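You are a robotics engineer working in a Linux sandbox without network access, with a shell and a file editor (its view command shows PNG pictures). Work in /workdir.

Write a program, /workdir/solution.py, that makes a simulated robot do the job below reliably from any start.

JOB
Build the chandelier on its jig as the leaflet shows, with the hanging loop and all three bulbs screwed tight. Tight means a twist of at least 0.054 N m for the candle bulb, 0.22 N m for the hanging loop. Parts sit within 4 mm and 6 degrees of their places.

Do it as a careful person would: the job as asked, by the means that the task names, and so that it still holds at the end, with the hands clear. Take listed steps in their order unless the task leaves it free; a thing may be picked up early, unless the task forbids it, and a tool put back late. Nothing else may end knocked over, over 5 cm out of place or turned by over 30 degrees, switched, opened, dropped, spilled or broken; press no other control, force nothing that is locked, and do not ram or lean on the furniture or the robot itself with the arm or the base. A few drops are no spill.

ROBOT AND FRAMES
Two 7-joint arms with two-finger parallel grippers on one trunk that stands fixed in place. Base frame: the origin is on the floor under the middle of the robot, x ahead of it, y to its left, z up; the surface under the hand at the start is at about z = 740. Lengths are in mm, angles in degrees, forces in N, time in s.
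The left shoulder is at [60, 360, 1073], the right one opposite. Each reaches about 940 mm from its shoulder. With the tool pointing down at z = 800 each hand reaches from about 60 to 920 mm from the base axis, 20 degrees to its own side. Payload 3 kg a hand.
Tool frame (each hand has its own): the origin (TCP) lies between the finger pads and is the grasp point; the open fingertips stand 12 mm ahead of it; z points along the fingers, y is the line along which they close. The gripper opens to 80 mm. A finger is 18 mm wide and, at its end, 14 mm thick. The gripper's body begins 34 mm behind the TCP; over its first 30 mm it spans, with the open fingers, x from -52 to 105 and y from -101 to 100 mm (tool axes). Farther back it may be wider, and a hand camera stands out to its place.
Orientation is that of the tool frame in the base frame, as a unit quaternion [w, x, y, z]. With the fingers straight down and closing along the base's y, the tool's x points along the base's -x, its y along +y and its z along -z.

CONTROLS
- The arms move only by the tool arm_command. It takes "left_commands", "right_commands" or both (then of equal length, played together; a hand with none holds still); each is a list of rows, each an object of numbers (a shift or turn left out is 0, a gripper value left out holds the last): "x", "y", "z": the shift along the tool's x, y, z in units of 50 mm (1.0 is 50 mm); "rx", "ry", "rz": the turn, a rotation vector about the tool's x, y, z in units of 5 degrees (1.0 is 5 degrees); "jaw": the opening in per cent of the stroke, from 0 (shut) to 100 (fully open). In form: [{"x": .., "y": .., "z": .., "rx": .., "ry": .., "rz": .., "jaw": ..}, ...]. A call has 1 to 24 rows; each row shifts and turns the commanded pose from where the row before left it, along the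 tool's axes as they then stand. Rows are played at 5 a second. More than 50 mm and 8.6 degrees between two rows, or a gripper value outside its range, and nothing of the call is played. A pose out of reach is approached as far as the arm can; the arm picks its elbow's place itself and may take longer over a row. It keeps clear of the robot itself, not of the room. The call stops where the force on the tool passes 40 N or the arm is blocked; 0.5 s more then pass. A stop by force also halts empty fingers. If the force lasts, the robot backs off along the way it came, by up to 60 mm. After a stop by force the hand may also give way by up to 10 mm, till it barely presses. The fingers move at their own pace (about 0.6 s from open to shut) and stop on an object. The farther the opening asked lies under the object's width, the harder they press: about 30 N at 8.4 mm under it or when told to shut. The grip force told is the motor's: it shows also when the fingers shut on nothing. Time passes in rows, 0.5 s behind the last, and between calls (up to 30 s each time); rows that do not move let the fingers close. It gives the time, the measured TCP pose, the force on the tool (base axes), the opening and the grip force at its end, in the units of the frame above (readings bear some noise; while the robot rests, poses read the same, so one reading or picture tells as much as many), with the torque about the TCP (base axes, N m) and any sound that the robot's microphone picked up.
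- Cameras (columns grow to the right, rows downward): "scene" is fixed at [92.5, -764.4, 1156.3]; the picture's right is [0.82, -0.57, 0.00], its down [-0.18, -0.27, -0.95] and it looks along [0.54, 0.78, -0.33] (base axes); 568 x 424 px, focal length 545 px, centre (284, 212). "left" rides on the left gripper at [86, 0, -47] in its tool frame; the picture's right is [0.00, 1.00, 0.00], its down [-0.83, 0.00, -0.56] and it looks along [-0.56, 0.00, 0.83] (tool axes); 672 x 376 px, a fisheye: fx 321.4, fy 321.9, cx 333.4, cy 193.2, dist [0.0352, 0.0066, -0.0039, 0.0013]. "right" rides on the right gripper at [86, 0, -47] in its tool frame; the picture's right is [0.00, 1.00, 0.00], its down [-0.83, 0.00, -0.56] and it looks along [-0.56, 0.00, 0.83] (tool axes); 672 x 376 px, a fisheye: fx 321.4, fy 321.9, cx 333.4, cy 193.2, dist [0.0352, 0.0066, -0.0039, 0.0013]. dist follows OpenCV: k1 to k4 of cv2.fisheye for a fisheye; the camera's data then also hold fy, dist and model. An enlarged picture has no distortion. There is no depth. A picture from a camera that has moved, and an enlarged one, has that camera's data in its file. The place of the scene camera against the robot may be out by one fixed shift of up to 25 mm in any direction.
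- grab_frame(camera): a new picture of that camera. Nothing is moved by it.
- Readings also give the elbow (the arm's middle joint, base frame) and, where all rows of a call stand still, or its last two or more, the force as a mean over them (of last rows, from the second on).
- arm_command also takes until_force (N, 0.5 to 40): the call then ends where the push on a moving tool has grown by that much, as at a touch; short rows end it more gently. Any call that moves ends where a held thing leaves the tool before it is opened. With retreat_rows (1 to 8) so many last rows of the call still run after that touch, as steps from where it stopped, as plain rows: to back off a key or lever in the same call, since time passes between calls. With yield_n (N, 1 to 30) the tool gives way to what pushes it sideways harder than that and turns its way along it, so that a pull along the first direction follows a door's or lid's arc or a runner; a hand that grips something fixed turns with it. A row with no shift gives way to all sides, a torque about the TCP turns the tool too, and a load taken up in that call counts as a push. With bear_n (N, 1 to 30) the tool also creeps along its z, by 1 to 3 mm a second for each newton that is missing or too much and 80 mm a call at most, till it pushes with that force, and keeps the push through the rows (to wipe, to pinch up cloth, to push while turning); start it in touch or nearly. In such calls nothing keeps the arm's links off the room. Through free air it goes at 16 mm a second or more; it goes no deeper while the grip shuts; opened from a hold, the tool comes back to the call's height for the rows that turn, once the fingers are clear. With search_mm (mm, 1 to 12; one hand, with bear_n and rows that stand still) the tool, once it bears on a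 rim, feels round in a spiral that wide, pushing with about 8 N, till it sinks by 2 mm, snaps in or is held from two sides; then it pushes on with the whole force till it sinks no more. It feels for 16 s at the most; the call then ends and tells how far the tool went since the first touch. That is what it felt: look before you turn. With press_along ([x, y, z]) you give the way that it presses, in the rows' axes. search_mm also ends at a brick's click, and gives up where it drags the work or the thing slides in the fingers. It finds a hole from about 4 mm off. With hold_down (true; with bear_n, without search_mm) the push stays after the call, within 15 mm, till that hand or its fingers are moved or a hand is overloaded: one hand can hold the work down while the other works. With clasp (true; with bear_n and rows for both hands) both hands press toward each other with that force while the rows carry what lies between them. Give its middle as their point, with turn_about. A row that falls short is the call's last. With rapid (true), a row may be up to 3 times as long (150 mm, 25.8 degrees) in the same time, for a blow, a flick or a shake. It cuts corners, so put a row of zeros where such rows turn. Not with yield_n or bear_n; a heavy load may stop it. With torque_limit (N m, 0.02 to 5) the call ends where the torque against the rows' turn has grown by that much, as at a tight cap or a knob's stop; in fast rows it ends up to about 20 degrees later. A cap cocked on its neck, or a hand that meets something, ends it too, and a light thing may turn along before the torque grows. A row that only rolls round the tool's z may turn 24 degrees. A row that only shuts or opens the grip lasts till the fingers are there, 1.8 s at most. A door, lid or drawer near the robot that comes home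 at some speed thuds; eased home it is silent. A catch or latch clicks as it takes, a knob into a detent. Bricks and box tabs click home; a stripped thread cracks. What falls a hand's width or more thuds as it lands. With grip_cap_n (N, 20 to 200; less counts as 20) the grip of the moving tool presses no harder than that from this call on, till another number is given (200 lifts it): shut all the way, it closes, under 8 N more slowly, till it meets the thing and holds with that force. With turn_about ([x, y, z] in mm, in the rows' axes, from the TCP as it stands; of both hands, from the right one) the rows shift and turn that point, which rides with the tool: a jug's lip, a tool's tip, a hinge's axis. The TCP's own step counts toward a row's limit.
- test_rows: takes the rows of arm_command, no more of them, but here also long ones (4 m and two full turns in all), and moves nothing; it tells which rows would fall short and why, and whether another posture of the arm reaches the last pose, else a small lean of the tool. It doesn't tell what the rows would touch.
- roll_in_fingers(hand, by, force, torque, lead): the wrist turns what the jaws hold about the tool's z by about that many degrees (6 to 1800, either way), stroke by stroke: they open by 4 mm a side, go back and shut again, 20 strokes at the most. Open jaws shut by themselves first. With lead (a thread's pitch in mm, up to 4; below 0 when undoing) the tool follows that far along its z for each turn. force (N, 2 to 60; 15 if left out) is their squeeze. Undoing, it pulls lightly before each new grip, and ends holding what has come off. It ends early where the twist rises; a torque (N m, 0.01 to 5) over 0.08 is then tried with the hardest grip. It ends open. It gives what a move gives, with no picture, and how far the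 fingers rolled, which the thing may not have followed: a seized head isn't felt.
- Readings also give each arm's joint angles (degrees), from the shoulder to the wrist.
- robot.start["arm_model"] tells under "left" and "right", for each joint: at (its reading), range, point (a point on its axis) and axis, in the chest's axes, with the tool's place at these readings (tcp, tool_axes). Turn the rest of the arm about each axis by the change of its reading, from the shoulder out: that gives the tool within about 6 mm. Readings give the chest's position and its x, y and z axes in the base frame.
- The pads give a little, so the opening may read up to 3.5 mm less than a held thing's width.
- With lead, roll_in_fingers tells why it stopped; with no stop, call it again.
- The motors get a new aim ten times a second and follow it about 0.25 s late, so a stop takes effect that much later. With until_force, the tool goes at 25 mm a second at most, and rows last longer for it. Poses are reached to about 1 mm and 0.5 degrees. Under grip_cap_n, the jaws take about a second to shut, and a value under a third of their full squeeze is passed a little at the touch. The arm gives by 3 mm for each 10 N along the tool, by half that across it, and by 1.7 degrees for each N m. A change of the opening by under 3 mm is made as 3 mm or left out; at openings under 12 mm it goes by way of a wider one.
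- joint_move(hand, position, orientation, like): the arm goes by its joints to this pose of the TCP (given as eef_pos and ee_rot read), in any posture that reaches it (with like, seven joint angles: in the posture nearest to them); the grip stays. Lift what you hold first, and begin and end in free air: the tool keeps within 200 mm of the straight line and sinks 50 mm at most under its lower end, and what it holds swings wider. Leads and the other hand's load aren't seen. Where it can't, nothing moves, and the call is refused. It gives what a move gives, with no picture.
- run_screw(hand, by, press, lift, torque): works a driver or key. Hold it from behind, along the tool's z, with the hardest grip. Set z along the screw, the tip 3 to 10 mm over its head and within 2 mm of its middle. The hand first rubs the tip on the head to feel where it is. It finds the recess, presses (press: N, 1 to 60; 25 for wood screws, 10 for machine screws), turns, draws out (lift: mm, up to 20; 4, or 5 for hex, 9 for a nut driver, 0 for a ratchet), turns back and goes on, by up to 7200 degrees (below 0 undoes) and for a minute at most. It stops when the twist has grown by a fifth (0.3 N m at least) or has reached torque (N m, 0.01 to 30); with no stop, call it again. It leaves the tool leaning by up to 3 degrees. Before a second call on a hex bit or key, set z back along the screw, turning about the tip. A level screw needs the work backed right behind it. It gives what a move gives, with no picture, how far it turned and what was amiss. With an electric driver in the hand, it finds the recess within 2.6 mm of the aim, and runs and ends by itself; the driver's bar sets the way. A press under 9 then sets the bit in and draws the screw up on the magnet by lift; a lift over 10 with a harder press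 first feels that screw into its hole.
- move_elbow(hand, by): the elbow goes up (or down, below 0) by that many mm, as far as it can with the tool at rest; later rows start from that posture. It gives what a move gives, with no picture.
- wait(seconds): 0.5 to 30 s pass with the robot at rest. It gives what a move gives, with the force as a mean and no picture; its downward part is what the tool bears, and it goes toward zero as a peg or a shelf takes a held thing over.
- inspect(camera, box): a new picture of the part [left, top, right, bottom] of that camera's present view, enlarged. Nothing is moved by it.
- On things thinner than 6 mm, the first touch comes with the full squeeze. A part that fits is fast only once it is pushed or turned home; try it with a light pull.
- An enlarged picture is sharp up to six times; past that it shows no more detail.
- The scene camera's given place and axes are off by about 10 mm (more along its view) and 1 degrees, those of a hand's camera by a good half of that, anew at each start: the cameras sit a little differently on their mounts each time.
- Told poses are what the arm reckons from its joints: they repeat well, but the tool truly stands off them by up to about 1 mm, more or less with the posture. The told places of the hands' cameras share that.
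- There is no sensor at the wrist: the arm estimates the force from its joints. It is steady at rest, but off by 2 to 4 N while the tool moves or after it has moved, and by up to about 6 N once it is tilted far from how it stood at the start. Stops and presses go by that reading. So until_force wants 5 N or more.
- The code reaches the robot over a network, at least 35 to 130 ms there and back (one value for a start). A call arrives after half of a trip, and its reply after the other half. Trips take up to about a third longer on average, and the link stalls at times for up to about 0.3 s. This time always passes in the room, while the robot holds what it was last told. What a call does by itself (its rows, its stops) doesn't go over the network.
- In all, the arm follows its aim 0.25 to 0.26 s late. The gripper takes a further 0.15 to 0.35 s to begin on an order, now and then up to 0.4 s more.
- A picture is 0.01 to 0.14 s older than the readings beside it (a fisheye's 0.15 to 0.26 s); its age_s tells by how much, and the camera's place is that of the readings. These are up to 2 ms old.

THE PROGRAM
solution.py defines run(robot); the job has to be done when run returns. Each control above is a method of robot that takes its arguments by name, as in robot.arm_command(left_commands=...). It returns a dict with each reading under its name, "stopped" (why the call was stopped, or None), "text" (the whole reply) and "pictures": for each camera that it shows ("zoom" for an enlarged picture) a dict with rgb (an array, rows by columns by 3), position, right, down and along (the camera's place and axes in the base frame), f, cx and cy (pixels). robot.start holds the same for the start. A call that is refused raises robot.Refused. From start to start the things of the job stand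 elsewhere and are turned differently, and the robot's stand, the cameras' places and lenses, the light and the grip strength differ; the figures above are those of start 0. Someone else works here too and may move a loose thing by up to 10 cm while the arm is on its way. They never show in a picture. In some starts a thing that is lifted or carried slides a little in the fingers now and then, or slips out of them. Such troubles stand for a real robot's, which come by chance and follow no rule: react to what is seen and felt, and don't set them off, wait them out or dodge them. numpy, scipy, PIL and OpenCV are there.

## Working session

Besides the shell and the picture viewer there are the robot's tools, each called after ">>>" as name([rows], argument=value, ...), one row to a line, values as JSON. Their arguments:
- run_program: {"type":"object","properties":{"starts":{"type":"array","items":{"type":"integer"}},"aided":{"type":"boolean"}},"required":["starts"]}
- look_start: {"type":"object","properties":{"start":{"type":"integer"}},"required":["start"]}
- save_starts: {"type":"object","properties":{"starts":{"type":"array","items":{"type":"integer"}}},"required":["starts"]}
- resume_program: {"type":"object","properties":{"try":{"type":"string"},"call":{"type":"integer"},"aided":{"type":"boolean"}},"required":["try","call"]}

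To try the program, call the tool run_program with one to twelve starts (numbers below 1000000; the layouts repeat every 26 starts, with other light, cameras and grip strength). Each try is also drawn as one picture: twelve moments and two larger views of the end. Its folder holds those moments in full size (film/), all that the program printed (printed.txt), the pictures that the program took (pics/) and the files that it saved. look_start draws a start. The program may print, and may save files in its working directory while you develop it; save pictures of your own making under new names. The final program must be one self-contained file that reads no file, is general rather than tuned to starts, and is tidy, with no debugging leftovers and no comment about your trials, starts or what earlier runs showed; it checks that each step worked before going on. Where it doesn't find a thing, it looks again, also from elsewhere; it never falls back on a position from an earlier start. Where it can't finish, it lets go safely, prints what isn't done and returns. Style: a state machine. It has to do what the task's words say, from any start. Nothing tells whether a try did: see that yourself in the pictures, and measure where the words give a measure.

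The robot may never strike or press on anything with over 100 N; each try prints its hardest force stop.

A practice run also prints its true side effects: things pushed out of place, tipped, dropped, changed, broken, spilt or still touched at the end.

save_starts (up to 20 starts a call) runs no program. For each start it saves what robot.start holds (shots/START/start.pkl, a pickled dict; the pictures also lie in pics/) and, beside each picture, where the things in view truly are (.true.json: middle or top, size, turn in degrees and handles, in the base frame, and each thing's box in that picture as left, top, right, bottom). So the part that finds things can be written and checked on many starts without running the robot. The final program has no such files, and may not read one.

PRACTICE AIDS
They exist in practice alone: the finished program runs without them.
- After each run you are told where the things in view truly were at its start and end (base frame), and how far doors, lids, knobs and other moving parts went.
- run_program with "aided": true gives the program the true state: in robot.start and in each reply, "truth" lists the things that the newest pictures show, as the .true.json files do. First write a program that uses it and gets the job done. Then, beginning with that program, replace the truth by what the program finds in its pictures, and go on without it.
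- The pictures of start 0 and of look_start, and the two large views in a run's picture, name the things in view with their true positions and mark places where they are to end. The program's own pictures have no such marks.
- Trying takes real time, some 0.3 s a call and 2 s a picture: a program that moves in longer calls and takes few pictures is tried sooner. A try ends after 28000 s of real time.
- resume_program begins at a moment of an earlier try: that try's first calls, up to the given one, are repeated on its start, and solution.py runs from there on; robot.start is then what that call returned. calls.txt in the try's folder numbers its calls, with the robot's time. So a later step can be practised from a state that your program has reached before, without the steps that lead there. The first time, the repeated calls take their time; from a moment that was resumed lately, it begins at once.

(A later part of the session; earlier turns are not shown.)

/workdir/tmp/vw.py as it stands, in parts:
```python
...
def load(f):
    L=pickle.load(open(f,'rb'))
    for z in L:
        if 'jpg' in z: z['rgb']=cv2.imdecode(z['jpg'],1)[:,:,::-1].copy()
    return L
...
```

```bash
cd /workdir; ls; ls src tmp runs; cat src/a_geometry.py; cat src/b_shapes.py
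```

```text
pics
runs
shots
solution.py
src
start0
tmp
runs:
002_start1
004_start0
005_start0
006_start0
007_start0
007_start13
007_start21
008_start0
008_start10
009_start0

src:
a_geometry.py
b_shapes.py
c_vision.py

tmp:
a.png
b.png
base.py
c.png
cal0.pkl
cal1.py
cal2.py
g1.py
g2.py
grid.py
lib.py
m.py
mont.py
scenes.png
stats.py
t1.py
vw.py
"""Builds the three-light chandelier on its jig, in the order of the leaflet.

Lengths are in mm, angles in degrees, forces in N. Parts are found and measured with the hand
cameras, by fitting the outlines of their known shapes to the pictures.
"""
import math
from collections import namedtuple

import cv2
import numpy as np
from scipy import ndimage
from scipy.optimize import least_squares
from scipy.spatial.transform import Rotation

UP = np.array([0.0, 0.0, 1.0])
HANDS = ("left", "right")


class StepFailed(Exception):
    """A step did not work; it may be tried again."""


class CannotFinish(Exception):
    """The job cannot go on."""


# ---------------------------------------------------------------------------------------------
# Geometry
# ---------------------------------------------------------------------------------------------

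def vec(*values):
    return np.array(values, float)


def unit(v):
    v = np.asarray(v, float)
    return v / np.maximum(np.linalg.norm(v, axis=-1, keepdims=True), 1e-9)


def turn(rotvec):
    return Rotation.from_rotvec(rotvec, degrees=True).as_matrix()


def turn_of(matrix):
    return Rotation.from_matrix(matrix).as_rotvec(degrees=True)


def rot_x(angle):
    return turn([angle, 0, 0])


def rot_y(angle):
    return turn([0, angle, 0])


def rot_z(angle):
    return turn([0, 0, angle])


def heading(angle):
    return vec(math.cos(math.radians(angle)), math.sin(math.radians(angle)), 0)


def bearing(v):
    return math.degrees(math.atan2(v[1], v[0]))


def wrap(angle, period=360.0):
    return (angle + period / 2) % period - period / 2


def angle_between(a, b):
    return math.degrees(math.acos(np.clip(unit(a) @ unit(b), -1, 1)))


def aligning(a, b):
    """The least turn that takes direction a to direction b."""
    return turn(unit(np.cross(a, b)) * angle_between(a, b))


def flat_distance(a, b):
    return math.hypot(a[0] - b[0], a[1] - b[1])


class Pose:
    """A place and an orientation; `a * b` chains two poses, `a(points)` maps points."""

    def __init__(self, p=(0, 0, 0), R=None):
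        self.p = np.array(p, float)
        self.R = np.eye(3) if R is None else np.array(R, float)

    def __mul__(self, other):
        return Pose(self(other.p), self.R @ other.R)

    def __call__(self, points):
        return np.asarray(points, float) @ self.R.T + self.p

    def inverse(self):
        return Pose(-self.R.T @ self.p, self.R.T)

    def shifted(self, by):
        return Pose(self.p + by, self.R)

    def turned(self, R, about):
        return Pose(about + R @ (self.p - about), R @ self.R)

    @property
    def axis(self):
        return self.R[:, 2]


def small_pose(six):
    return Pose(six[:3], turn(six[3:]))


def tool_rotation(azimuth, tilt=0.0):
    """Fingers down, the camera's side toward `azimuth` and raised by `tilt`."""
    return rot_z(azimuth) @ np.diag([1.0, -1.0, -1.0]) @ rot_y(tilt)


# ---------------------------------------------------------------------------------------------
# Shapes
# ---------------------------------------------------------------------------------------------

def dotted(a, b, spacing):
    count = max(1, round(np.linalg.norm(b - a) / spacing))
    points = a + np.outer((np.arange(count) + 0.5) / count, b - a)
    return points, np.tile(unit(b - a), (count, 1))


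class Lathe:
    """A solid of revolution about z; its (radius, z) profile runs counter-clockwise."""
    CELL = 0.2

    def __init__(self, profile, creases=(), pose=None):
        self.profile = np.array(profile, float)
        self.creases = creases
        self.pose = pose or Pose()
        self.low = self.profile[:, 1].min() - 1
        cells = (self.profile - [0, self.low]) / self.CELL
        mask = np.zeros(cells.max(0).astype(int)[::-1] + 8, np.uint8)
        cv2.fillPoly(mask, [np.round(cells).astype(np.int32)], 1)
        self.mask = cv2.erode(mask, np.ones((5, 5), np.uint8)) > 0
        step = np.roll(self.profile, -1, 0) - self.profile
        self.normals = unit(np.c_[step[:, 1], -step[:, 0]])

    def contains(self, points):
        row = ((points[..., 2] - self.low) / self.CELL + 0.5).astype(int)
        col = (np.hypot(points[..., 0], points[..., 1]) / self.CELL + 0.5).astype(int)
        rows, cols = self.mask.shape
        return self.mask[np.clip(row, 0, rows - 1), np.clip(col, 0, cols - 1)]

    def outline(self, eye, spacing):
        """Points and tangents of the limbs and creases that face `eye`."""
        found = []
        reach, toward = math.hypot(eye[0], eye[1]), math.atan2(eye[1], eye[0])
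        for i, (r, z) in enumerate(self.profile):
            r_next, z_next = self.profile[(i + 1) % len(self.profile)]
            nr, nz = self.normals[i]
            if abs(nr) * reach > 1e-6 and r + r_next > 0:
                cosine = (nr * r - nz * (eye[2] - z)) / (nr * reach)
                for side in (-1, 1) if abs(cosine) < 1 else ():
                    out = heading(math.degrees(toward + side * math.acos(cosine)))
                    found.append(dotted(out * r + UP * z, out * r_next + UP * z_next, spacing))
            if r > 0:
                around = np.linspace(0, 2 * np.pi, max(8, int(2 * np.pi * r / spacing)), False)
                out = np.c_[np.cos(around), np.sin(around), 0 * around]
                before, after = (n[0] * (out @ eye - r) + n[1] * (eye[2] - z) > 0
                                 for n in (self.normals[i - 1], self.normals[i]))
                out = out[before | after if i in self.creases else before ^ after]
                found.append((out * r + UP * z, np.cross(UP, out)))
        return found


class Prism:
    """A convex, counter-clockwise polygon drawn out along z."""

    def __init__(self, polygon, low, high, pose=None):
        self.polygon = np.array(polygon, float)
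        self.low, self.high = low, high
        self.pose = pose or Pose()
        step = np.roll(self.polygon, -1, 0) - self.polygon
        self.normals = unit(np.c_[step[:, 1], -step[:, 0]])
        self.offsets = (self.normals * self.polygon).sum(1)

    def contains(self, points):
        within = (points[..., :2] @ self.normals.T < self.offsets - 0.4).all(-1)
        return within & (points[..., 2] > self.low + 0.4) & (points[..., 2] < self.high - 0.4)

    def outline(self, eye, spacing):
        found = []
        facing = self.normals @ eye[:2] > self.offsets
        for i, a in enumerate(self.polygon):
            b = self.polygon[(i + 1) % len(self.polygon)]
            if facing[i] != facing[i - 1]:
                found.append(dotted(vec(*a, self.low), vec(*a, self.high), spacing))
            for z, seen in ((self.low, eye[2] < self.low), (self.high, eye[2] > self.high)):
                if seen != facing[i]:
                    found.append(dotted(vec(*a, z), vec(*b, z), spacing))
        return found


class Shape:
    """Solids joined into one part. `bare` solids only hide things and give no edges."""

    def __init__(self, *solids, bare=(), clear=False):
        self.solids, self.bare, self.clear = solids, bare, clear

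    def hides(self, points):
        hidden = np.zeros(points.shape[:-1], bool)
        for solid in (*self.solids, *self.bare):
            hidden |= solid.contains(solid.pose.inverse()(points))
        return hidden

    def outline(self, eye, spacing):
        points, tangents = [], []
        for solid in self.solids:
            for p, t in solid.outline(solid.pose.inverse()(eye), spacing):
                points.append(solid.pose(p))
                tangents.append(t @ solid.pose.R.T)
        return np.concatenate(points), np.concatenate(tangents)


def tube(inner, outer, height, creases=(3,)):
    return Lathe([(inner, 0), (outer, 0), (outer, height), (inner, height)], creases)


def rod(a, b, radius):
    a, b = np.array(a, float), np.array(b, float)
    length = np.linalg.norm(b - a)
    return Lathe([(0, 0), (radius, 0), (radius, length), (0, length)],
                 pose=Pose(a, aligning(UP, b - a)))


def block(x, y, z):
    return Prism([(x[0], y[0]), (x[1], y[0]), (x[1], y[1]), (x[0], y[1])], *z)


def torus(radius, thickness, pose):
    around = np.linspace(0, 2 * np.pi, 12, False)
    return Lathe(np.c_[radius + thickness * np.cos(around), thickness * np.sin(around)], pose=pose)


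def fingers(width):
    """The two fingers in the tool's frame, as far as they hide things from the camera."""
    edge = width / 2
    across = Pose(R=[[0, 0, 1], [1, 0, 0], [0, 1, 0]])
    sections = ([(0, -9), (14, -9), (14, 10), (0, 10)],
                [(18, -27), (26, -27), (14, -9), (8, -9)],
                [(12, -45), (26, -45), (26, -27), (12, -27)])
    solids = []
    for section in sections:
        solids.append(Prism([(edge + y, z) for y, z in section], -10.5, 10.5, across))
        solids.append(Prism([(-edge - y, z) for y, z in section[::-1]], -10.5, 10.5, across))
    return Shape(*solids)


# The jig's frame lies on the table under the stem; a part's frame lies in its foot.
SCREWS = np.array([(x, y, 11.0) for x, y in ((-53, -63), (-53, 63), (53, 63), (53, -63))])
HUB_TOP, POCKET_RADIUS, STEM_TOP = 58.0, 24.0, 213.0
ARM_SPAN, POST_TOP, POST_SEAT = 100.0, 110.0, 55.0

HEXAGON = Prism([46.19 * heading(30 + 60 * i)[:2] for i in range(6)], 28, HUB_TOP)
STEM = Lathe([(0, HUB_TOP), (5, HUB_TOP), (5, STEM_TOP - 17), (4.8, STEM_TOP - 16),
              (4.8, STEM_TOP - 0.8), (4, STEM_TOP), (0, STEM_TOP)])
POST = Lathe([(0, 42), (4, 42), (13, 50), (13, POST_SEAT), (8.5, POST_SEAT), (8.5, POST_TOP - 1),
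              (7.7, POST_TOP), (6.7, POST_TOP), (6.7, POST_TOP - 12), (0, POST_TOP - 12)], (7,))
PEG = block((-ARM_SPAN - 7, -ARM_SPAN + 7), (-7, 7), (14, 48))
ARM_BENDS = ([(0, 44), (0, 20)], [(-16, 5), (-38, 5)], [(-53, 14), (-66, 35)], [(-76, 41), (-93, 41)])

SHAPES = {
    "arm": Shape(POST, PEG, *(rod((a[0], 0, a[1]), (b[0], 0, b[1]), 4.2) for a, b in ARM_BENDS)),
    "cover": Shape(Lathe([(5.5, 0), (41, 0), (41, 1.5), (36, 6.5), (26, 11.5), (12, 14.5), (12, 30),
                          (5.5, 30)], (6, 7))),
    "column": Shape(tube(5.5, 11, 75)),
    "collar": Shape(Lathe([(6.5, 0), (10, 0), (15, 3), (18, 8), (18, 16), (15, 21), (10, 24),
                           (6.5, 24)], (7,))),
    "loop": Shape(Lathe([(5, 0), (12, 0), (12, 15), (8, 19), (0, 19), (0, 12), (5, 12)], (0,)),
                  torus(13.5, 2.5, Pose((0, 0, 33), rot_y(90)))),
    "cup": Shape(Lathe([(9.3, 0), (30, 0), (30, 14), (28.8, 14), (28.8, 2), (9.3, 2)], (2, 5))),
    "sleeve": Shape(Lathe([(9.3, 0), (12.5, 0), (12.5, 51), (10.3, 51), (9.3, 50)], (2, 4))),
    "bulb": Shape(Lathe([(0, 0), (3, 0), (5.2, 2), (5.2, 14), (7, 14), (9.5, 20), (14.2, 29), (16, 36),
                         (16, 47), (13.3, 56), (7.5, 62), (2, 64), (0, 64)])),
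    "shade": Shape(Lathe([(0, 0), (27, 0), (27, 110), (0, 110)]), clear=True),
}
```

```bash
cd /workdir; cat src/c_vision.py; cat tmp/base.py; cat tmp/lib.py; cat tmp/cal2.py; cat tmp/cal1.py
```

```text
# ---------------------------------------------------------------------------------------------
# Pictures and outline fitting
# ---------------------------------------------------------------------------------------------

def sample(image, uv):
    """The picture's values at any array of (column, row) places."""
    flat = uv.reshape(-1, 2).astype(np.float32)
    padded = np.concatenate([flat, np.zeros((-len(flat) % 1024, 2), np.float32)])
    values = cv2.remap(image, padded.reshape(-1, 1024, 2), None, cv2.INTER_LINEAR,
                       borderMode=cv2.BORDER_REPLICATE)
    return values.reshape(-1, *image.shape[2:])[:len(flat)].reshape(uv.shape[:-1] + image.shape[2:])


class Lens:
    """A pinhole or fisheye camera at a pose."""

    def __init__(self, data, pose):
        self.data, self.pose = data, pose
        self.f = data["f"]
        self.size = vec(data["rgb"].shape[1], data["rgb"].shape[0])

    def project(self, points):
        local = self.pose.inverse()(points)
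        off = np.maximum(np.hypot(local[..., 0], local[..., 1]), 1e-9)
        if self.data.get("model") == "fisheye":
            angle = np.arctan2(off, local[..., 2])
            scale = angle * np.polyval([*self.data["dist"][::-1], 1], angle ** 2) / off
        else:
            scale = 1 / np.maximum(local[..., 2], 1e-3)
        focal = vec(self.f, self.data.get("fy", self.f))
        return local[..., :2] * scale[..., None] * focal + vec(self.data["cx"], self.data["cy"])

    def shows(self, uv, margin=3):
        return ((uv > margin) & (uv < self.size - 1 - margin)).all(-1)


class View(Lens):
    """A hand camera's picture, with the camera's corrected pose and the tool's pose."""

    def __init__(self, data, mount, tool, width):
        axes = np.array([data["right"], data["down"], data["along"]]).T
        self.told = Pose(data["position"], Rotation.from_matrix(axes).as_matrix())
        super().__init__(data, self.told * mount)
        self.rgb, self.tool, self.fingers = data["rgb"], tool, fingers(width)
        self.cache = {}

    def gradients(self, blur):
        """Slopes of brightness and of two colour differences, in units of a clear edge."""
        if blur not in self.cache:
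            red, green, blue = np.sqrt(self.rgb.astype(np.float32) + 6).transpose(2, 0, 1)
            layers = np.dstack([(red + green + blue) / 3, 1.5 * (red + green - 2 * blue),
                                1.5 * (red - green)])
            layers = cv2.GaussianBlur(layers, (0, 0), blur)
            slopes = np.stack([cv2.Sobel(layers, cv2.CV_32F, *order, scale=1 / 8)
                               for order in ((1, 0), (0, 1))])
            noise = np.median(np.abs(slopes[:, ::4, ::4]), axis=(0, 1, 2))
            slopes /= 6 * noise + 0.03 / blur
            self.cache[blur] = [np.ascontiguousarray(s) for s in slopes]
        return self.cache[blur]

    def edge_strength(self, uv, normals, blur):
        """How clearly an edge with these normals passes through these places (0 upward)."""
        across, down = (sample(slope, uv) for slope in self.gradients(blur))
        nx, ny = normals[..., :1], normals[..., 1:]
        over = np.linalg.norm(across * nx + down * ny, axis=-1)
        along = np.linalg.norm(across * ny - down * nx, axis=-1)
        return np.maximum(over - 1.5 * np.maximum(along - 0.4, 0), 0)


SIGHT_STEPS = np.r_[0:12:0.6, 12:60:1.2, 60:150:3.0]
Fit = namedtuple("Fit", "pose score")


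def visible_outline(shape, pose, view, others=(), spacing=1.0):
    """Outline points that the view shows, in the shape's frame, and their picture normals."""
    points, tangents = shape.outline(pose.inverse()(view.pose.p), spacing)
    world = pose(points)
    uv = view.project(world)
    keep = view.shows(uv, 6)
    sight = world[:, None] + unit(view.pose.p - world)[:, None] * SIGHT_STEPS[:, None]
    for other, at in ((shape, pose), *others):
        if not other.clear and keep.any():
            keep[keep] = ~other.hides(at.inverse()(sight[keep])).any(1)
    near_hand = view.pose.p + unit(world - view.pose.p)[:, None] * np.arange(70, 135, 2.0)[:, None]
    nearer = np.arange(70, 135, 2.0) < np.linalg.norm(world - view.pose.p, axis=1)[:, None] + 2
    keep &= ~(view.fingers.hides(view.tool.inverse()(near_hand)) & nearer).any(1)
    along = unit(view.project(pose(points + 0.1 * tangents)) - uv)
    return points[keep], np.c_[along[keep, 1], -along[keep, 0]]


def best_shift(view, uv, normals, reach):
    """The shift in the picture, up to `reach` pixels, that lays the outline on most edges."""
    step = 1.5 if reach < 14 else 3.0 if reach < 60 else 4.5
    line = np.arange(-math.ceil(reach / step), math.ceil(reach / step) + 1) * step
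    shifts = np.stack(np.meshgrid(line, line), -1).reshape(-1, 2)
    shifts = shifts[np.hypot(*shifts.T) <= reach + step]
    some = slice(None, None, max(1, len(uv) // 130))
    strength = view.edge_strength(uv[some] + shifts[:, None], normals[some], step * 0.7)
    score = (strength / (strength + 1.5)).mean(1)
    return shifts[np.argmax(score * (1 - 0.15 * (np.hypot(*shifts.T) / reach) ** 2))]


def nearest_edges(view, uv, normals, reach):
    """For each outline point the distance along its normal to the best edge, and its weight."""
    blur = 1.2 if reach < 6 else 2.1
    offsets = np.arange(-reach, reach + 0.1, 0.5)
    places = uv[:, None] + normals[:, None] * offsets[:, None]
    strength = view.edge_strength(places, normals[:, None], blur)
    peak = (strength[:, 1:-1] >= strength[:, :-2]) & (strength[:, 1:-1] > strength[:, 2:])
    merit = peak * strength[:, 1:-1] / (strength[:, 1:-1] + 1.5)
    best = np.argmax(merit * np.exp(-0.7 * (offsets[1:-1] / reach) ** 2), axis=1)
    rows = np.arange(len(uv))
    left, middle, right = (strength[rows, best + i] for i in range(3))
    between = 0.25 * (left - right) / np.minimum(left - 2 * middle + right, -1e-6)
    weight = peak[rows, best] * middle ** 2 / (middle ** 2 + 1.0)
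    return offsets[best + 1] + np.clip(between, -0.5, 0.5), weight


def fit_shape(shape, views, guess, spread, frame=None, others=(), search=0.0):
    """Moves `guess` until the shape's outline lies on the edges in the views.

    `spread` holds the expected errors: shifts along and turns about the axes of `frame`.
    `search` is how far off (mm) the guess may be in the first view. The score is the share of
    the outline that found an edge.
    """
    frame = frame or Pose(guess.p)
    spread = np.maximum(np.array(spread, float), 1e-3)
    local = frame.inverse() * guess
    change = np.zeros(6)

    def pose_at(six):
        return frame * small_pose(six) * local

    def slopes(view, points):
        uv = view.project(pose_at(change)(points))
        return uv, np.stack([(view.project(pose_at(change + 0.01 * e)(points)) - uv) / 0.01
                             for e in np.eye(6)], -1)

    def solve(rows, targets, weights):
        normal = rows.T @ (rows * weights[:, None]) + np.diag(spread ** -2.0)
        return np.linalg.solve(normal, rows.T @ (targets * weights) - change / spread ** 2)

    def outlines():
        seen = []
        for view in views:
            pixel = np.linalg.norm(view.pose.p - guess.p) / view.f
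            points, normals = visible_outline(shape, pose_at(change), view, others,
                                              max(0.7, 2.5 * pixel))
            if len(points) >= 12:
                seen.append((view, points, normals, pixel))
        return seen

    if search:
        for view, points, normals, pixel in outlines()[:1]:
            uv, slope = slopes(view, points)
            shift = best_shift(view, uv, normals, search / pixel)
            change += solve(slope.mean(0), shift, np.ones(2))
    score = 0.0
    for round_, reach in enumerate((9, 7, 5, 4, 3, 3, 2.5)):
        if round_ in (0, 2, 5):
            seen = outlines()
        if not seen:
            return Fit(guess, 0.0)
        rows, gaps, weights = [], [], []
        for view, points, normals, pixel in seen:
            uv, slope = slopes(view, points)
            gap, weight = nearest_edges(view, uv, normals, reach if pixel < 0.6 else 2 + reach / 5)
            rows.append(np.einsum("nij,ni->nj", slope, normals))
            gaps.append(gap)
            weights.append(weight)
        rows, gaps, weights = (np.concatenate(x) for x in (rows, gaps, weights))
        step = np.zeros(6)
        for _ in range(4):
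            agree = 1 / (1 + ((gaps - rows @ step) / (0.35 * reach)) ** 2)
            step = solve(rows, gaps, 0.1 * weights * agree ** 2)
        change += step
        score = float(np.mean(weights * np.exp(-0.5 * ((gaps - rows @ step) / 1.3) ** 2)))
    return Fit(pose_at(change), score)


import numpy as np, cv2, math, pickle, time
from scipy.spatial.transform import Rotation as Rot
np.set_printoptions(suppress=True,precision=2,linewidth=160)
def q2R(q): return Rot.from_quat([q[1],q[2],q[3],q[0]]).as_matrix()
def Rz(a): return Rot.from_euler('z',a,degrees=True).as_matrix()
def Ry(a): return Rot.from_euler('y',a,degrees=True).as_matrix()
def Rx(a): return Rot.from_euler('x',a,degrees=True).as_matrix()
def ori(az,tilt=0,roll=0): return Rz(az)@np.diag([1.,-1,-1])@Ry(tilt)@Rz(roll)
CAM_T=np.array([86.,0,-47])
CAM_R=np.array([[0,1,0],[-0.8275,0,-0.5614],[-0.5614,0,0.8275]]).T
def fish(P,pos,Rc):
    c=Rc.T@(np.array(P,float)-pos)
    r=math.hypot(c[0],c[1])+1e-9; th=math.atan2(r,c[2])
    k=[0.0352, 0.0066, -0.0039, 0.0013]
    td=th*(1+k[0]*th**2+k[1]*th**4+k[2]*th**6+k[3]*th**8)
    return 333.4+321.4*td*c[0]/r, 193.2+321.9*td*c[1]/r, np.linalg.norm(c)
class Bot:
    def __init__(s,robot):
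        s.r=robot; s.last=robot.start; s.ang={'left':np.array([180.,0,0]),'right':np.array([180.,0,0])}; s.log=[]
    def pose(s,h): return np.array(s.last[h+'_eef_pos'],float), q2R(s.last[h+'_ee_rot'])
    def cmd(s,h,rows,**k):
        s.last=s.r.arm_command(**{h+'_commands':rows},**k); return s.last
    def rows(s,h,p,ang,step=45,astep=8):
        p0,R=s.pose(h); a0=s.ang[h]; a1=np.array((list(ang)+[0,0])[:3],float) if ang is not None else a0
        p=np.array(p,float)
        n=max(1,int(math.ceil(max(np.linalg.norm(p-p0)/step,np.linalg.norm(a1-a0)/astep*1.05))))
        out=[]
        for i in range(1,n+1):
            Rn=ori(*(a0+(a1-a0)*i/n))
            d=R.T@(p-p0)/n/50; a=Rot.from_matrix(R.T@Rn).as_rotvec(degrees=True)/5
            out.append({k:float(v) for k,v in zip(('x','y','z','rx','ry','rz'),(*d,*a))}); R=Rn
        return out,a1
    def move(s,h,p,ang=None,step=45,astep=7.0,still=0,**k):
        rows,s.ang[h]=s.rows(h,p,ang,step,astep)
        rows+=[dict(x=0)]*still
        for i in range(0,len(rows),24):
            r=s.cmd(h,rows[i:i+24],**k)
            if r['stopped']: print('stopped',r['stopped']); break
        e=np.linalg.norm(s.pose(h)[0]-p)
        if e>3 and not k: print('SHORT',h,p,ang,e,s.last['text'][:300])
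        return r
    def err(s,h,p):
        q,R=s.pose(h)
        return q-p, Rot.from_matrix(R@ori(*s.ang[h]).T).as_rotvec(degrees=True)
    def jaw(s,h,mm,**k): return s.cmd(h,[dict(jaw=mm/80*100)],**k)
    def wait(s,t=0.5): s.last=s.r.wait(seconds=t); return s.last
    def keep(s,h,z,name):
        z=dict(z,hand=h,name=name,tool=s.pose(h),joints=s.last[h+'_joint angles'],width=s.last[h+'_grip_width'])
        z['jpg']=cv2.imencode('.png',z.pop('rgb')[:,:,::-1])[1]
        s.log.append(z); return z
    def dump(s): pickle.dump(s.log,open('log.pkl','wb'))
    def frame(s,h,name): return s.keep(h,s.r.grab_frame(camera=h)['pictures'][h],name)
    def zoom(s,h,P,size,name):
        p,R=s.pose(h)
        u,v,d=fish(P,p+R@CAM_T,R@CAM_R)
        w=size/d*321/2
        box=[int(max(0,u-w)),int(max(0,v-w)),int(min(672,u+w)),int(min(376,v+w))]
        try: r=s.r.inspect(camera=h,box=box)
        except s.r.Refused as e:
            print('refused',name,box,e); return
        return s.keep(h,r['pictures']['zoom'],name)
    def aim(s,h,P,dist,ang,off=0,**k):
        R=ori(*ang); d=R@Ry(-34.15+off)@np.array([0,0,1.])
        return s.move(h,np.array(P)-d*dist-R@CAM_T,ang,**k)
import glob,pickle,time
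exec(''.join(open(f).read() for f in sorted(glob.glob('/workdir/src/[a-y]_*.py'))))
np.set_printoptions(suppress=True,precision=2,linewidth=180)
from vw import load,mont
def mkview(z,cal=None):
    m=small_pose(np.zeros(6) if cal is None else cal[z['hand']])
    return View(z,m,Pose(*z['tool']),z['width'])
def overlay(v,items,size=None,gamma=0.7):
    im=(255*(v.rgb/255.)**gamma).astype(np.uint8)
    s=(size or im.shape[1])/im.shape[1]
    im=cv2.resize(im,None,fx=s,fy=s,interpolation=cv2.INTER_AREA if s<1 else cv2.INTER_CUBIC)
    for it in items:
        shape,pose=it[:2]
        pts,n=visible_outline(shape,pose,v,it[2] if len(it)>2 else (),1.5)
        for u in (v.project(pose(pts))+0.5)*s-0.5: cv2.circle(im,(int(round(u[0])),int(round(u[1]))),0,(255,0,255),-1); cv2.circle(im,(int(round(u[0]))+1,int(round(u[1]))),0,(255,0,255),-1)
    return im
def label(im,t): 
    im=np.ascontiguousarray(im); cv2.putText(im,t,(3,14),0,0.5,(255,255,0),1); return im
from cal1 import *
def calib2(L,J,zs=None):
    res={}
    for h in ('left','right'):
        V=[z for z in L if z['hand']==h and z['name']=='cal']
        obs=[screws(z,J) for z in V]
        S=np.array([[sx*53,sy*63,0] for sx,sy in ((-1,-1),(-1,1),(1,1),(1,-1))],float)
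        def f(x):
            P=S@Rot.from_euler('z',x[9],degrees=True).as_matrix().T+x[6:9]
            r=np.concatenate([((proj(z,P,x[:6])-[q[0] for q in o])*360/z['f']).ravel() for z,o in zip(V,obs)])
            return np.r_[r,0 if zs is None else (x[8]-zs)*1]
        s=least_squares(f,np.r_[np.zeros(6),J,0],loss='soft_l1',f_scale=0.3)
        p,R=cam(V[0],s.x[:6]); tp,tR=V[0]['tool']
        print(h,s.x[:6],'jig',s.x[6:],'rms %.3f'%s.fun.std(),'cam in tool',tR.T@(p-tp))
        res[h]=s.x[:6]
    return res
if __name__=='__main__':
    A=load('../runs/007_start0/log.pkl');B=load('../runs/008_start0/log.pkl')
    calib2(A,[560,50,751]); calib2(B,[560,50,751]); r=calib2(A+B,[560,50,751]); pickle.dump(r,open('cal0.pkl','wb'))
    calib2(load('../runs/007_start13/log.pkl'),[510,0,751])
from vw import *
import sys
def screws(z,J):
    res=0.25; half=90
    o=ortho(z,J,half,res).astype(np.float32)
    o=cv2.GaussianBlur(o,(0,0),1.0)
    ch=(o[...,0]-o[...,2])/(o[...,0]+o[...,2]+10)
    g=np.arange(-32,33)*res; r=np.hypot(*np.meshgrid(g,g))
    kin=(r<3.2).astype(np.float32); kout=((r>4.8)&(r<7.5)).astype(np.float32)
    S=cv2.filter2D(ch,-1,kout/kout.sum()-kin/kin.sum())
    out=[]
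    for sx,sy in ((-1,-1),(-1,1),(1,1),(1,-1)):
        i,j=int((half+sx*53)/res),int((half+sy*63)/res); w=int(22/res)
        W=S[i-w:i+w,j-w:j+w]; a,b=np.unravel_index(W.argmax(),W.shape); a+=i-w;b+=j-w
        c=np.array([a,b],float)
        for it in range(3):
            th=np.linspace(0,2*np.pi,48,endpoint=False); rr=np.arange(2,6.5,0.1)/res
            pr=ndi.map_coordinates(ch,[c[0]+np.outer(np.cos(th),rr),c[1]+np.outer(np.sin(th),rr)],order=1)
            lo=np.median(pr[:,:5]); hi=np.median(pr[:,-10:])
            rad=rr[0]+(1-np.clip((pr-lo)/(hi-lo),0,1)).sum(1)*(rr[1]-rr[0])
            A=np.c_[np.cos(th),np.sin(th),np.ones(48)]; x=np.linalg.lstsq(A,rad,rcond=None)[0]; c+=x[:2]
        P=np.array([J[0]+c[0]*res-half,J[1]+c[1]*res-half,J[2]])
        out.append((proj(z,P),W.max(),x[2]*res))
    return out
def calib(L,J,verbose=True):
    res={}
    for h in ('left','right'):
        V=[z for z in L if z['hand']==h and z['name']=='cal']
        if not V: continue
        obs=[screws(z,J) for z in V]
        P0=np.array([[J[0]+sx*53,J[1]+sy*63,750] for sx,sy in ((-1,-1),(-1,1),(1,1),(1,-1))])
        def f(x):
            P=x[6:].reshape(4,3)
            return np.concatenate([((proj(z,P,x[:6])-[q[0] for q in o])*360/z['f']).ravel() for z,o in zip(V,obs)])
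        s=least_squares(f,np.r_[np.zeros(6),P0.ravel()],loss='soft_l1',f_scale=0.3)
        P=s.x[6:].reshape(4,3)
        if verbose:
            print(h,s.x[:6],'rms',s.fun.std()); print(P.ravel(),P.mean(0)); 
            r=s.fun.reshape(len(V),4,2); print('view means',r.mean(1).ravel(),'within',(r-r.mean(1,keepdims=True)).std())
            p,R=cam(V[0],s.x[:6]); tp,tR=V[0]['tool']; print('cam in tool',tR.T@(p-tp), 'told',tR.T@(V[0]['position']-tp), (tR.T@R)[:,2]*100,'rad',np.mean([[q[2] for q in o] for o in obs]))
        res[h]=(s.x[:6],P)
    return res
if __name__=='__main__':
    calib(load('../runs/007_start0/log.pkl'),[570,50,750])
    calib(load('../runs/007_start13/log.pkl'),[520,0,750])
```

View /workdir/start0/pics/000_scene.png

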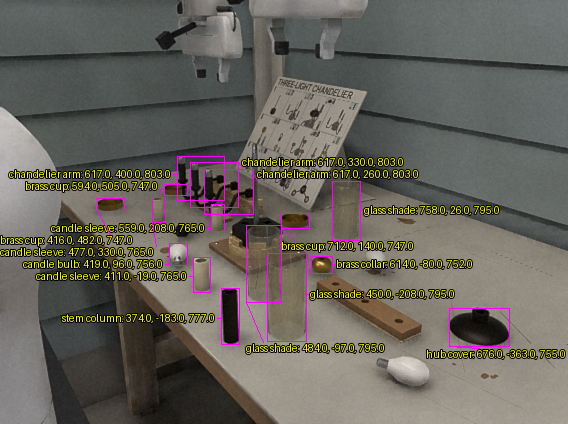

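```bash
cd /workdir; cat tmp/vw.py; cat tmp/t1.py; python3 -c "
import json
t=json.load(open('shots/0/pics/000_scene.true.json')) if __import__('os').path.exists('shots/0/pics/000_scene.true.json') else None
print(t)
"; ls shots/0 shots/0/pics; python3 - <<'E'
import pickle
s=pickle.load(open('/workdir/shots/0/start.pkl','rb'))
print(s.keys())
import pprint
pprint.pprint(s['arm_model'],width=200)
E
```

```text
import numpy as np, cv2, pickle, math
from scipy.spatial.transform import Rotation as Rot
from scipy.optimize import least_squares
from scipy import ndimage as ndi
np.set_printoptions(suppress=True,precision=2,linewidth=180)
def load(f):
    L=pickle.load(open(f,'rb'))
    for z in L:
        if 'jpg' in z: z['rgb']=cv2.imdecode(z['jpg'],1)[:,:,::-1].copy()
    return L
def cam(z,d=np.zeros(6)):
    R=np.array([z['right'],z['down'],z['along']]).T
    U,_,V=np.linalg.svd(R); R=U@V
    return np.array(z['position'])+R@d[:3], R@Rot.from_rotvec(np.radians(d[3:])).as_matrix()
def proj(z,P,d=np.zeros(6)):
    p,R=cam(z,d); c=(np.asarray(P,float)-p)@R
    if z.get('model')=='fisheye':
        r=np.hypot(c[...,0],c[...,1])+1e-9; th=np.arctan2(r,c[...,2]); k=z['dist']
        td=th*(1+k[0]*th**2+k[1]*th**4+k[2]*th**6+k[3]*th**8)
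        return np.stack([z['cx']+z['f']*td*c[...,0]/r,z['cy']+z['fy']*td*c[...,1]/r],-1)
    return np.stack([z['cx']+z['f']*c[...,0]/c[...,2],z['cy']+z['f']*c[...,1]/c[...,2]],-1)
def ray(z,uv,d=np.zeros(6)):
    p,R=cam(z,d); uv=np.asarray(uv,float)
    v=np.stack([(uv[...,0]-z['cx'])/z['f'],(uv[...,1]-z['cy'])/z['f'],np.ones(uv.shape[:-1])],-1)@R.T
    return p,v/np.linalg.norm(v,axis=-1,keepdims=True)
def ortho(z,c,half,res,d=np.zeros(6),off=0.0):
    g=np.arange(-half,half+res/2,res); X,Y=np.meshgrid(g,g,indexing='ij')
    P=np.stack([c[0]+X,c[1]+Y,np.full_like(X,c[2])],-1)
    uv=proj(z,P,d).astype(np.float32)+np.float32(off)
    return cv2.remap(z['rgb'],uv[...,0],uv[...,1],cv2.INTER_LINEAR)
def mont(ims, cols, name):
    h=max(i.shape[0] for i in ims); w=max(i.shape[1] for i in ims)
    rows=(len(ims)+cols-1)//cols
    M=np.zeros((rows*h,cols*w,3),np.uint8)
    for k,i in enumerate(ims):
        if i.ndim==2: i=np.dstack([i]*3)
        M[k//cols*h:k//cols*h+i.shape[0],k%cols*w:k%cols*w+i.shape[1]]=i
    cv2.imwrite(name,M[:,:,::-1])
from lib import *
c=pickle.load(open('cal0.pkl','rb'))
L=[z for z in load('../runs/009_start0/log.pkl') if z['name']!='frame']
P={0:(676,-363),7:(676,-363),1:(374,-183),10:(374,-183),2:(450,-208),11:(450,-208),3:(614,-80),12:(614,-80),16:(559,208),23:(559,208),17:(712,140),26:(712,140),14:0,20:0,25:0,27:0}
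ims=[]
for i,p in P.items():
    z=L[i]; v=mkview(z,c); n=z['name']; t=time.time()
    if n=='bulb':
        R=rot_z(64)@rot_y(90); g=Pose(vec(419,96,756)-R[:,2]*32,R); f=fit_shape(SHAPES[n],[v],g,[5,5,3,5,5,5],search=8)
    elif n=='post':
        n='arm'; g=Pose((570,260,748),rot_z(180)); f=fit_shape(SHAPES[n],[v],g,[5,5,3,0,0,2],search=8)
    else:
        g=Pose((*p,740)); f=fit_shape(SHAPES[n],[v],g,[5,5,3,0,0,0],search=8)
    print(i,n,z['hand'],f.pose.p-g.p,turn_of(f.pose.R@g.R.T),'%.2f'%f.score,'%.2fs'%(time.time()-t))
    ims.append(label(overlay(v,[(SHAPES[n],f.pose)],450),'%d %.2f'%(i,f.score)))
mont(ims,4,'a.png')
{'time_s': 0.0, 'things': [{'name': 'chandelier arm', 'centre': [617.0, 260.0, 803.0], 'size': [120.0, 26.0, 110.0], 'yaw': -180.0, 'tilt': 0, 'foot_top_z': [748.0, 858.0], 'box': [204, 169, 253, 214]}, {'name': 'brass cup', 'centre': [712.0, 140.0, 747.0], 'size': [60.0, 60.0, 14.0], 'yaw': 62.0, 'tilt': 0, 'foot_top_z': [740.0, 754.0], 'box': [281, 213, 309, 228]}, {'name': 'candle sleeve', 'centre': [559.0, 208.0, 765.0], 'size': [25.0, 25.0, 51.0], 'yaw': 173.0, 'tilt': 0, 'foot_top_z': [740.0, 791.0], 'box': [211, 204, 224, 231]}, {'name': 'glass shade', 'centre': [758.0, 26.0, 795.0], 'size': [54.0, 54.0, 110.0], 'yaw': 4.0, 'tilt': 0, 'foot_top_z': [740.0, 850.0], 'box': [332, 181, 360, 240]}, {'name': 'chandelier arm', 'centre': [617.0, 330.0, 803.0], 'size': [120.0, 26.0, 110.0], 'yaw': -180.0, 'tilt': 0, 'foot_top_z': [748.0, 858.0], 'box': [190, 162, 238, 207]}, {'name': 'brass cup', 'centre': [594.0, 505.0, 747.0], 'size': [60.0, 60.0, 14.0], 'yaw': -76.0, 'tilt': 0, 'foot_top_z': [740.0, 754.0], 'box': [164, 184, 187, 195]}, {'name': 'candle sleeve', 'centre': [411.0, -19.0, 765.0], 'size': [25.0, 25.0, 51.0], 'yaw': 6.0, 'tilt': 0, 'foot_top_z':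 [740.0, 791.0], 'box': [193, 257, 210, 292]}, {'name': 'glass shade', 'centre': [484.0, -97.0, 795.0], 'size': [54.0, 54.0, 110.0], 'yaw': -119.0, 'tilt': 0, 'foot_top_z': [740.0, 850.0], 'box': [246, 225, 281, 302]}, {'name': 'chandelier arm', 'centre': [617.0, 400.0, 803.0], 'size': [120.0, 26.0, 110.0], 'yaw': -180.0, 'tilt': 0, 'foot_top_z': [748.0, 858.0], 'box': [177, 156, 224, 200]}, {'name': 'brass cup', 'centre': [416.0, 482.0, 747.0], 'size': [60.0, 60.0, 14.0], 'yaw': 149.0, 'tilt': 0, 'foot_top_z': [740.0, 754.0], 'box': [97, 198, 124, 211]}, {'name': 'candle sleeve', 'centre': [477.0, 330.0, 765.0], 'size': [25.0, 25.0, 51.0], 'yaw': 36.0, 'tilt': 0, 'foot_top_z': [740.0, 791.0], 'box': [152, 197, 165, 222]}, {'name': 'glass shade', 'centre': [450.0, -208.0, 795.0], 'size': [54.0, 54.0, 110.0], 'yaw': 84.0, 'tilt': 0, 'foot_top_z': [740.0, 850.0], 'box': [267, 253, 306, 341]}, {'name': 'hub cover', 'centre': [676.0, -363.0, 755.0], 'size': [82.0, 82.0, 30.0], 'yaw': -179.0, 'tilt': 0, 'foot_top_z': [740.0, 770.0], 'box': [449, 308, 509, 346]}, {'name': 'stem column', 'centre': [374.0, -183.0, 777.0], 'size': [22.0, 22.0, 75.0], 'yaw': -20.0, 'tilt': 0, 'foot_top_z': [740.0, 815.0], 'box': [221, 288, 239, 344]}, {'name': 'brass collar', 'centre': [614.0, -80.0, 752.0], 'size': [36.0, 36.0, 24.0], 'yaw': 87.0, 'tilt': 0, 'foot_top_z': [740.0, 764.0], 'box': [311, 256, 332, 273]}, {'name': 'candle bulb', 'centre': [419.0, 96.0, 756.0], 'size': [32.0, 32.0, 64.0], 'yaw': -26.0, 'tilt': 90, 'foot_top_z': [733.0, 779.0], 'box': [169, 243, 187, 265]}]}
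shots/0:
pics
start.pkl

shots/0/pics:
000_left.json
000_left.png
000_left.true.json
000_right.json
000_right.png
000_right.true.json
000_scene.json
000_scene.png
000_scene.true.json
dict_keys(['stopped', 'text', 'time', 'left_eef_pos', 'left_ee_rot', 'left_force', 'left_moment', 'left_grip_width', 'left_finger_force', 'left_joint angles', 'left_elbow', 'right_eef_pos', 'right_ee_rot', 'right_force', 'right_moment', 'right_grip_width', 'right_finger_force', 'right_joint angles', 'right_elbow', 'chest position', 'chest axes', 'pictures', 'arm_model'])
{'left': {'at': [5.02, -1.85, 7.52, 122.74, 0.3, 59.17, 12.29],
          'axis': [[0.0, 0.0, -1.0], [0.0876, 0.9962, 0.0], [0.0322, -0.0028, -0.9995], [0.2171, 0.9761, 0.0042], [-0.8381, 0.1842, 0.5135], [0.2145, 0.9767, -0.0002], [0.0012, 0.0, 1.0]],
          'point': [[60.0, 360.0, 0.0], [60.0, 360.0, 0.0], [49.8, 360.9, 315.8], [130.3, 343.0, 318.5], [493.4, 262.8, 192.1], [493.4, 262.8, 192.1], [579.2, 243.9, 85.0]],
          'range': [[-164.0, 164.0], [-99.0, 99.0], [-164.0, 164.0], [6.0, 174.0], [-164.0, 164.0], [-33.0, 179.0], [-209.0, 119.0]],
          'slides': [False, False, False, False, False, False, False],
          'tcp': [579.1, 243.9, -15.0],
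          'tool_axes': [[-1.0, 0.0017, 0.0012], [0.0017, 1.0, 0.0], [-0.0012, 0.0, -1.0]]},
 'right': {'at': [11.15, -16.87, 9.95, 128.16, 3.1, 68.46, 19.55],
           'axis': [[0.0, 0.0, 1.0], [-0.1934, 0.9811, 0.0], [-0.2847, -0.0561, 0.957], [-0.3528, 0.9344, -0.0501], [0.8768, 0.3113, -0.3665], [-0.3346, 0.9424, 0.0001], [0.0005, 0.0003, -1.0]],
           'point': [[60.0, -360.0, 0.0], [60.0, -360.0, 0.0], [-30.0, -377.7, 302.4], [43.6, -348.7, 326.0], [407.2, -214.9, 261.9], [407.2, -214.9, 261.9], [490.2, -185.4, 154.9]],
           'range': [[-164.0, 164.0], [-99.0, 99.0], [-164.0, 164.0], [6.0, 174.0], [-164.0, 164.0], [-33.0, 179.0], [-209.0, 119.0]],
           'slides': [False, False, False, False, False, False, False],
           'tcp': [490.3, -185.3, 54.9],
           'tool_axes': [[-1.0, 0.0001, -0.0005], [0.0001, 1.0, 0.0003], [0.0005, 0.0003, -1.0]]}}
```

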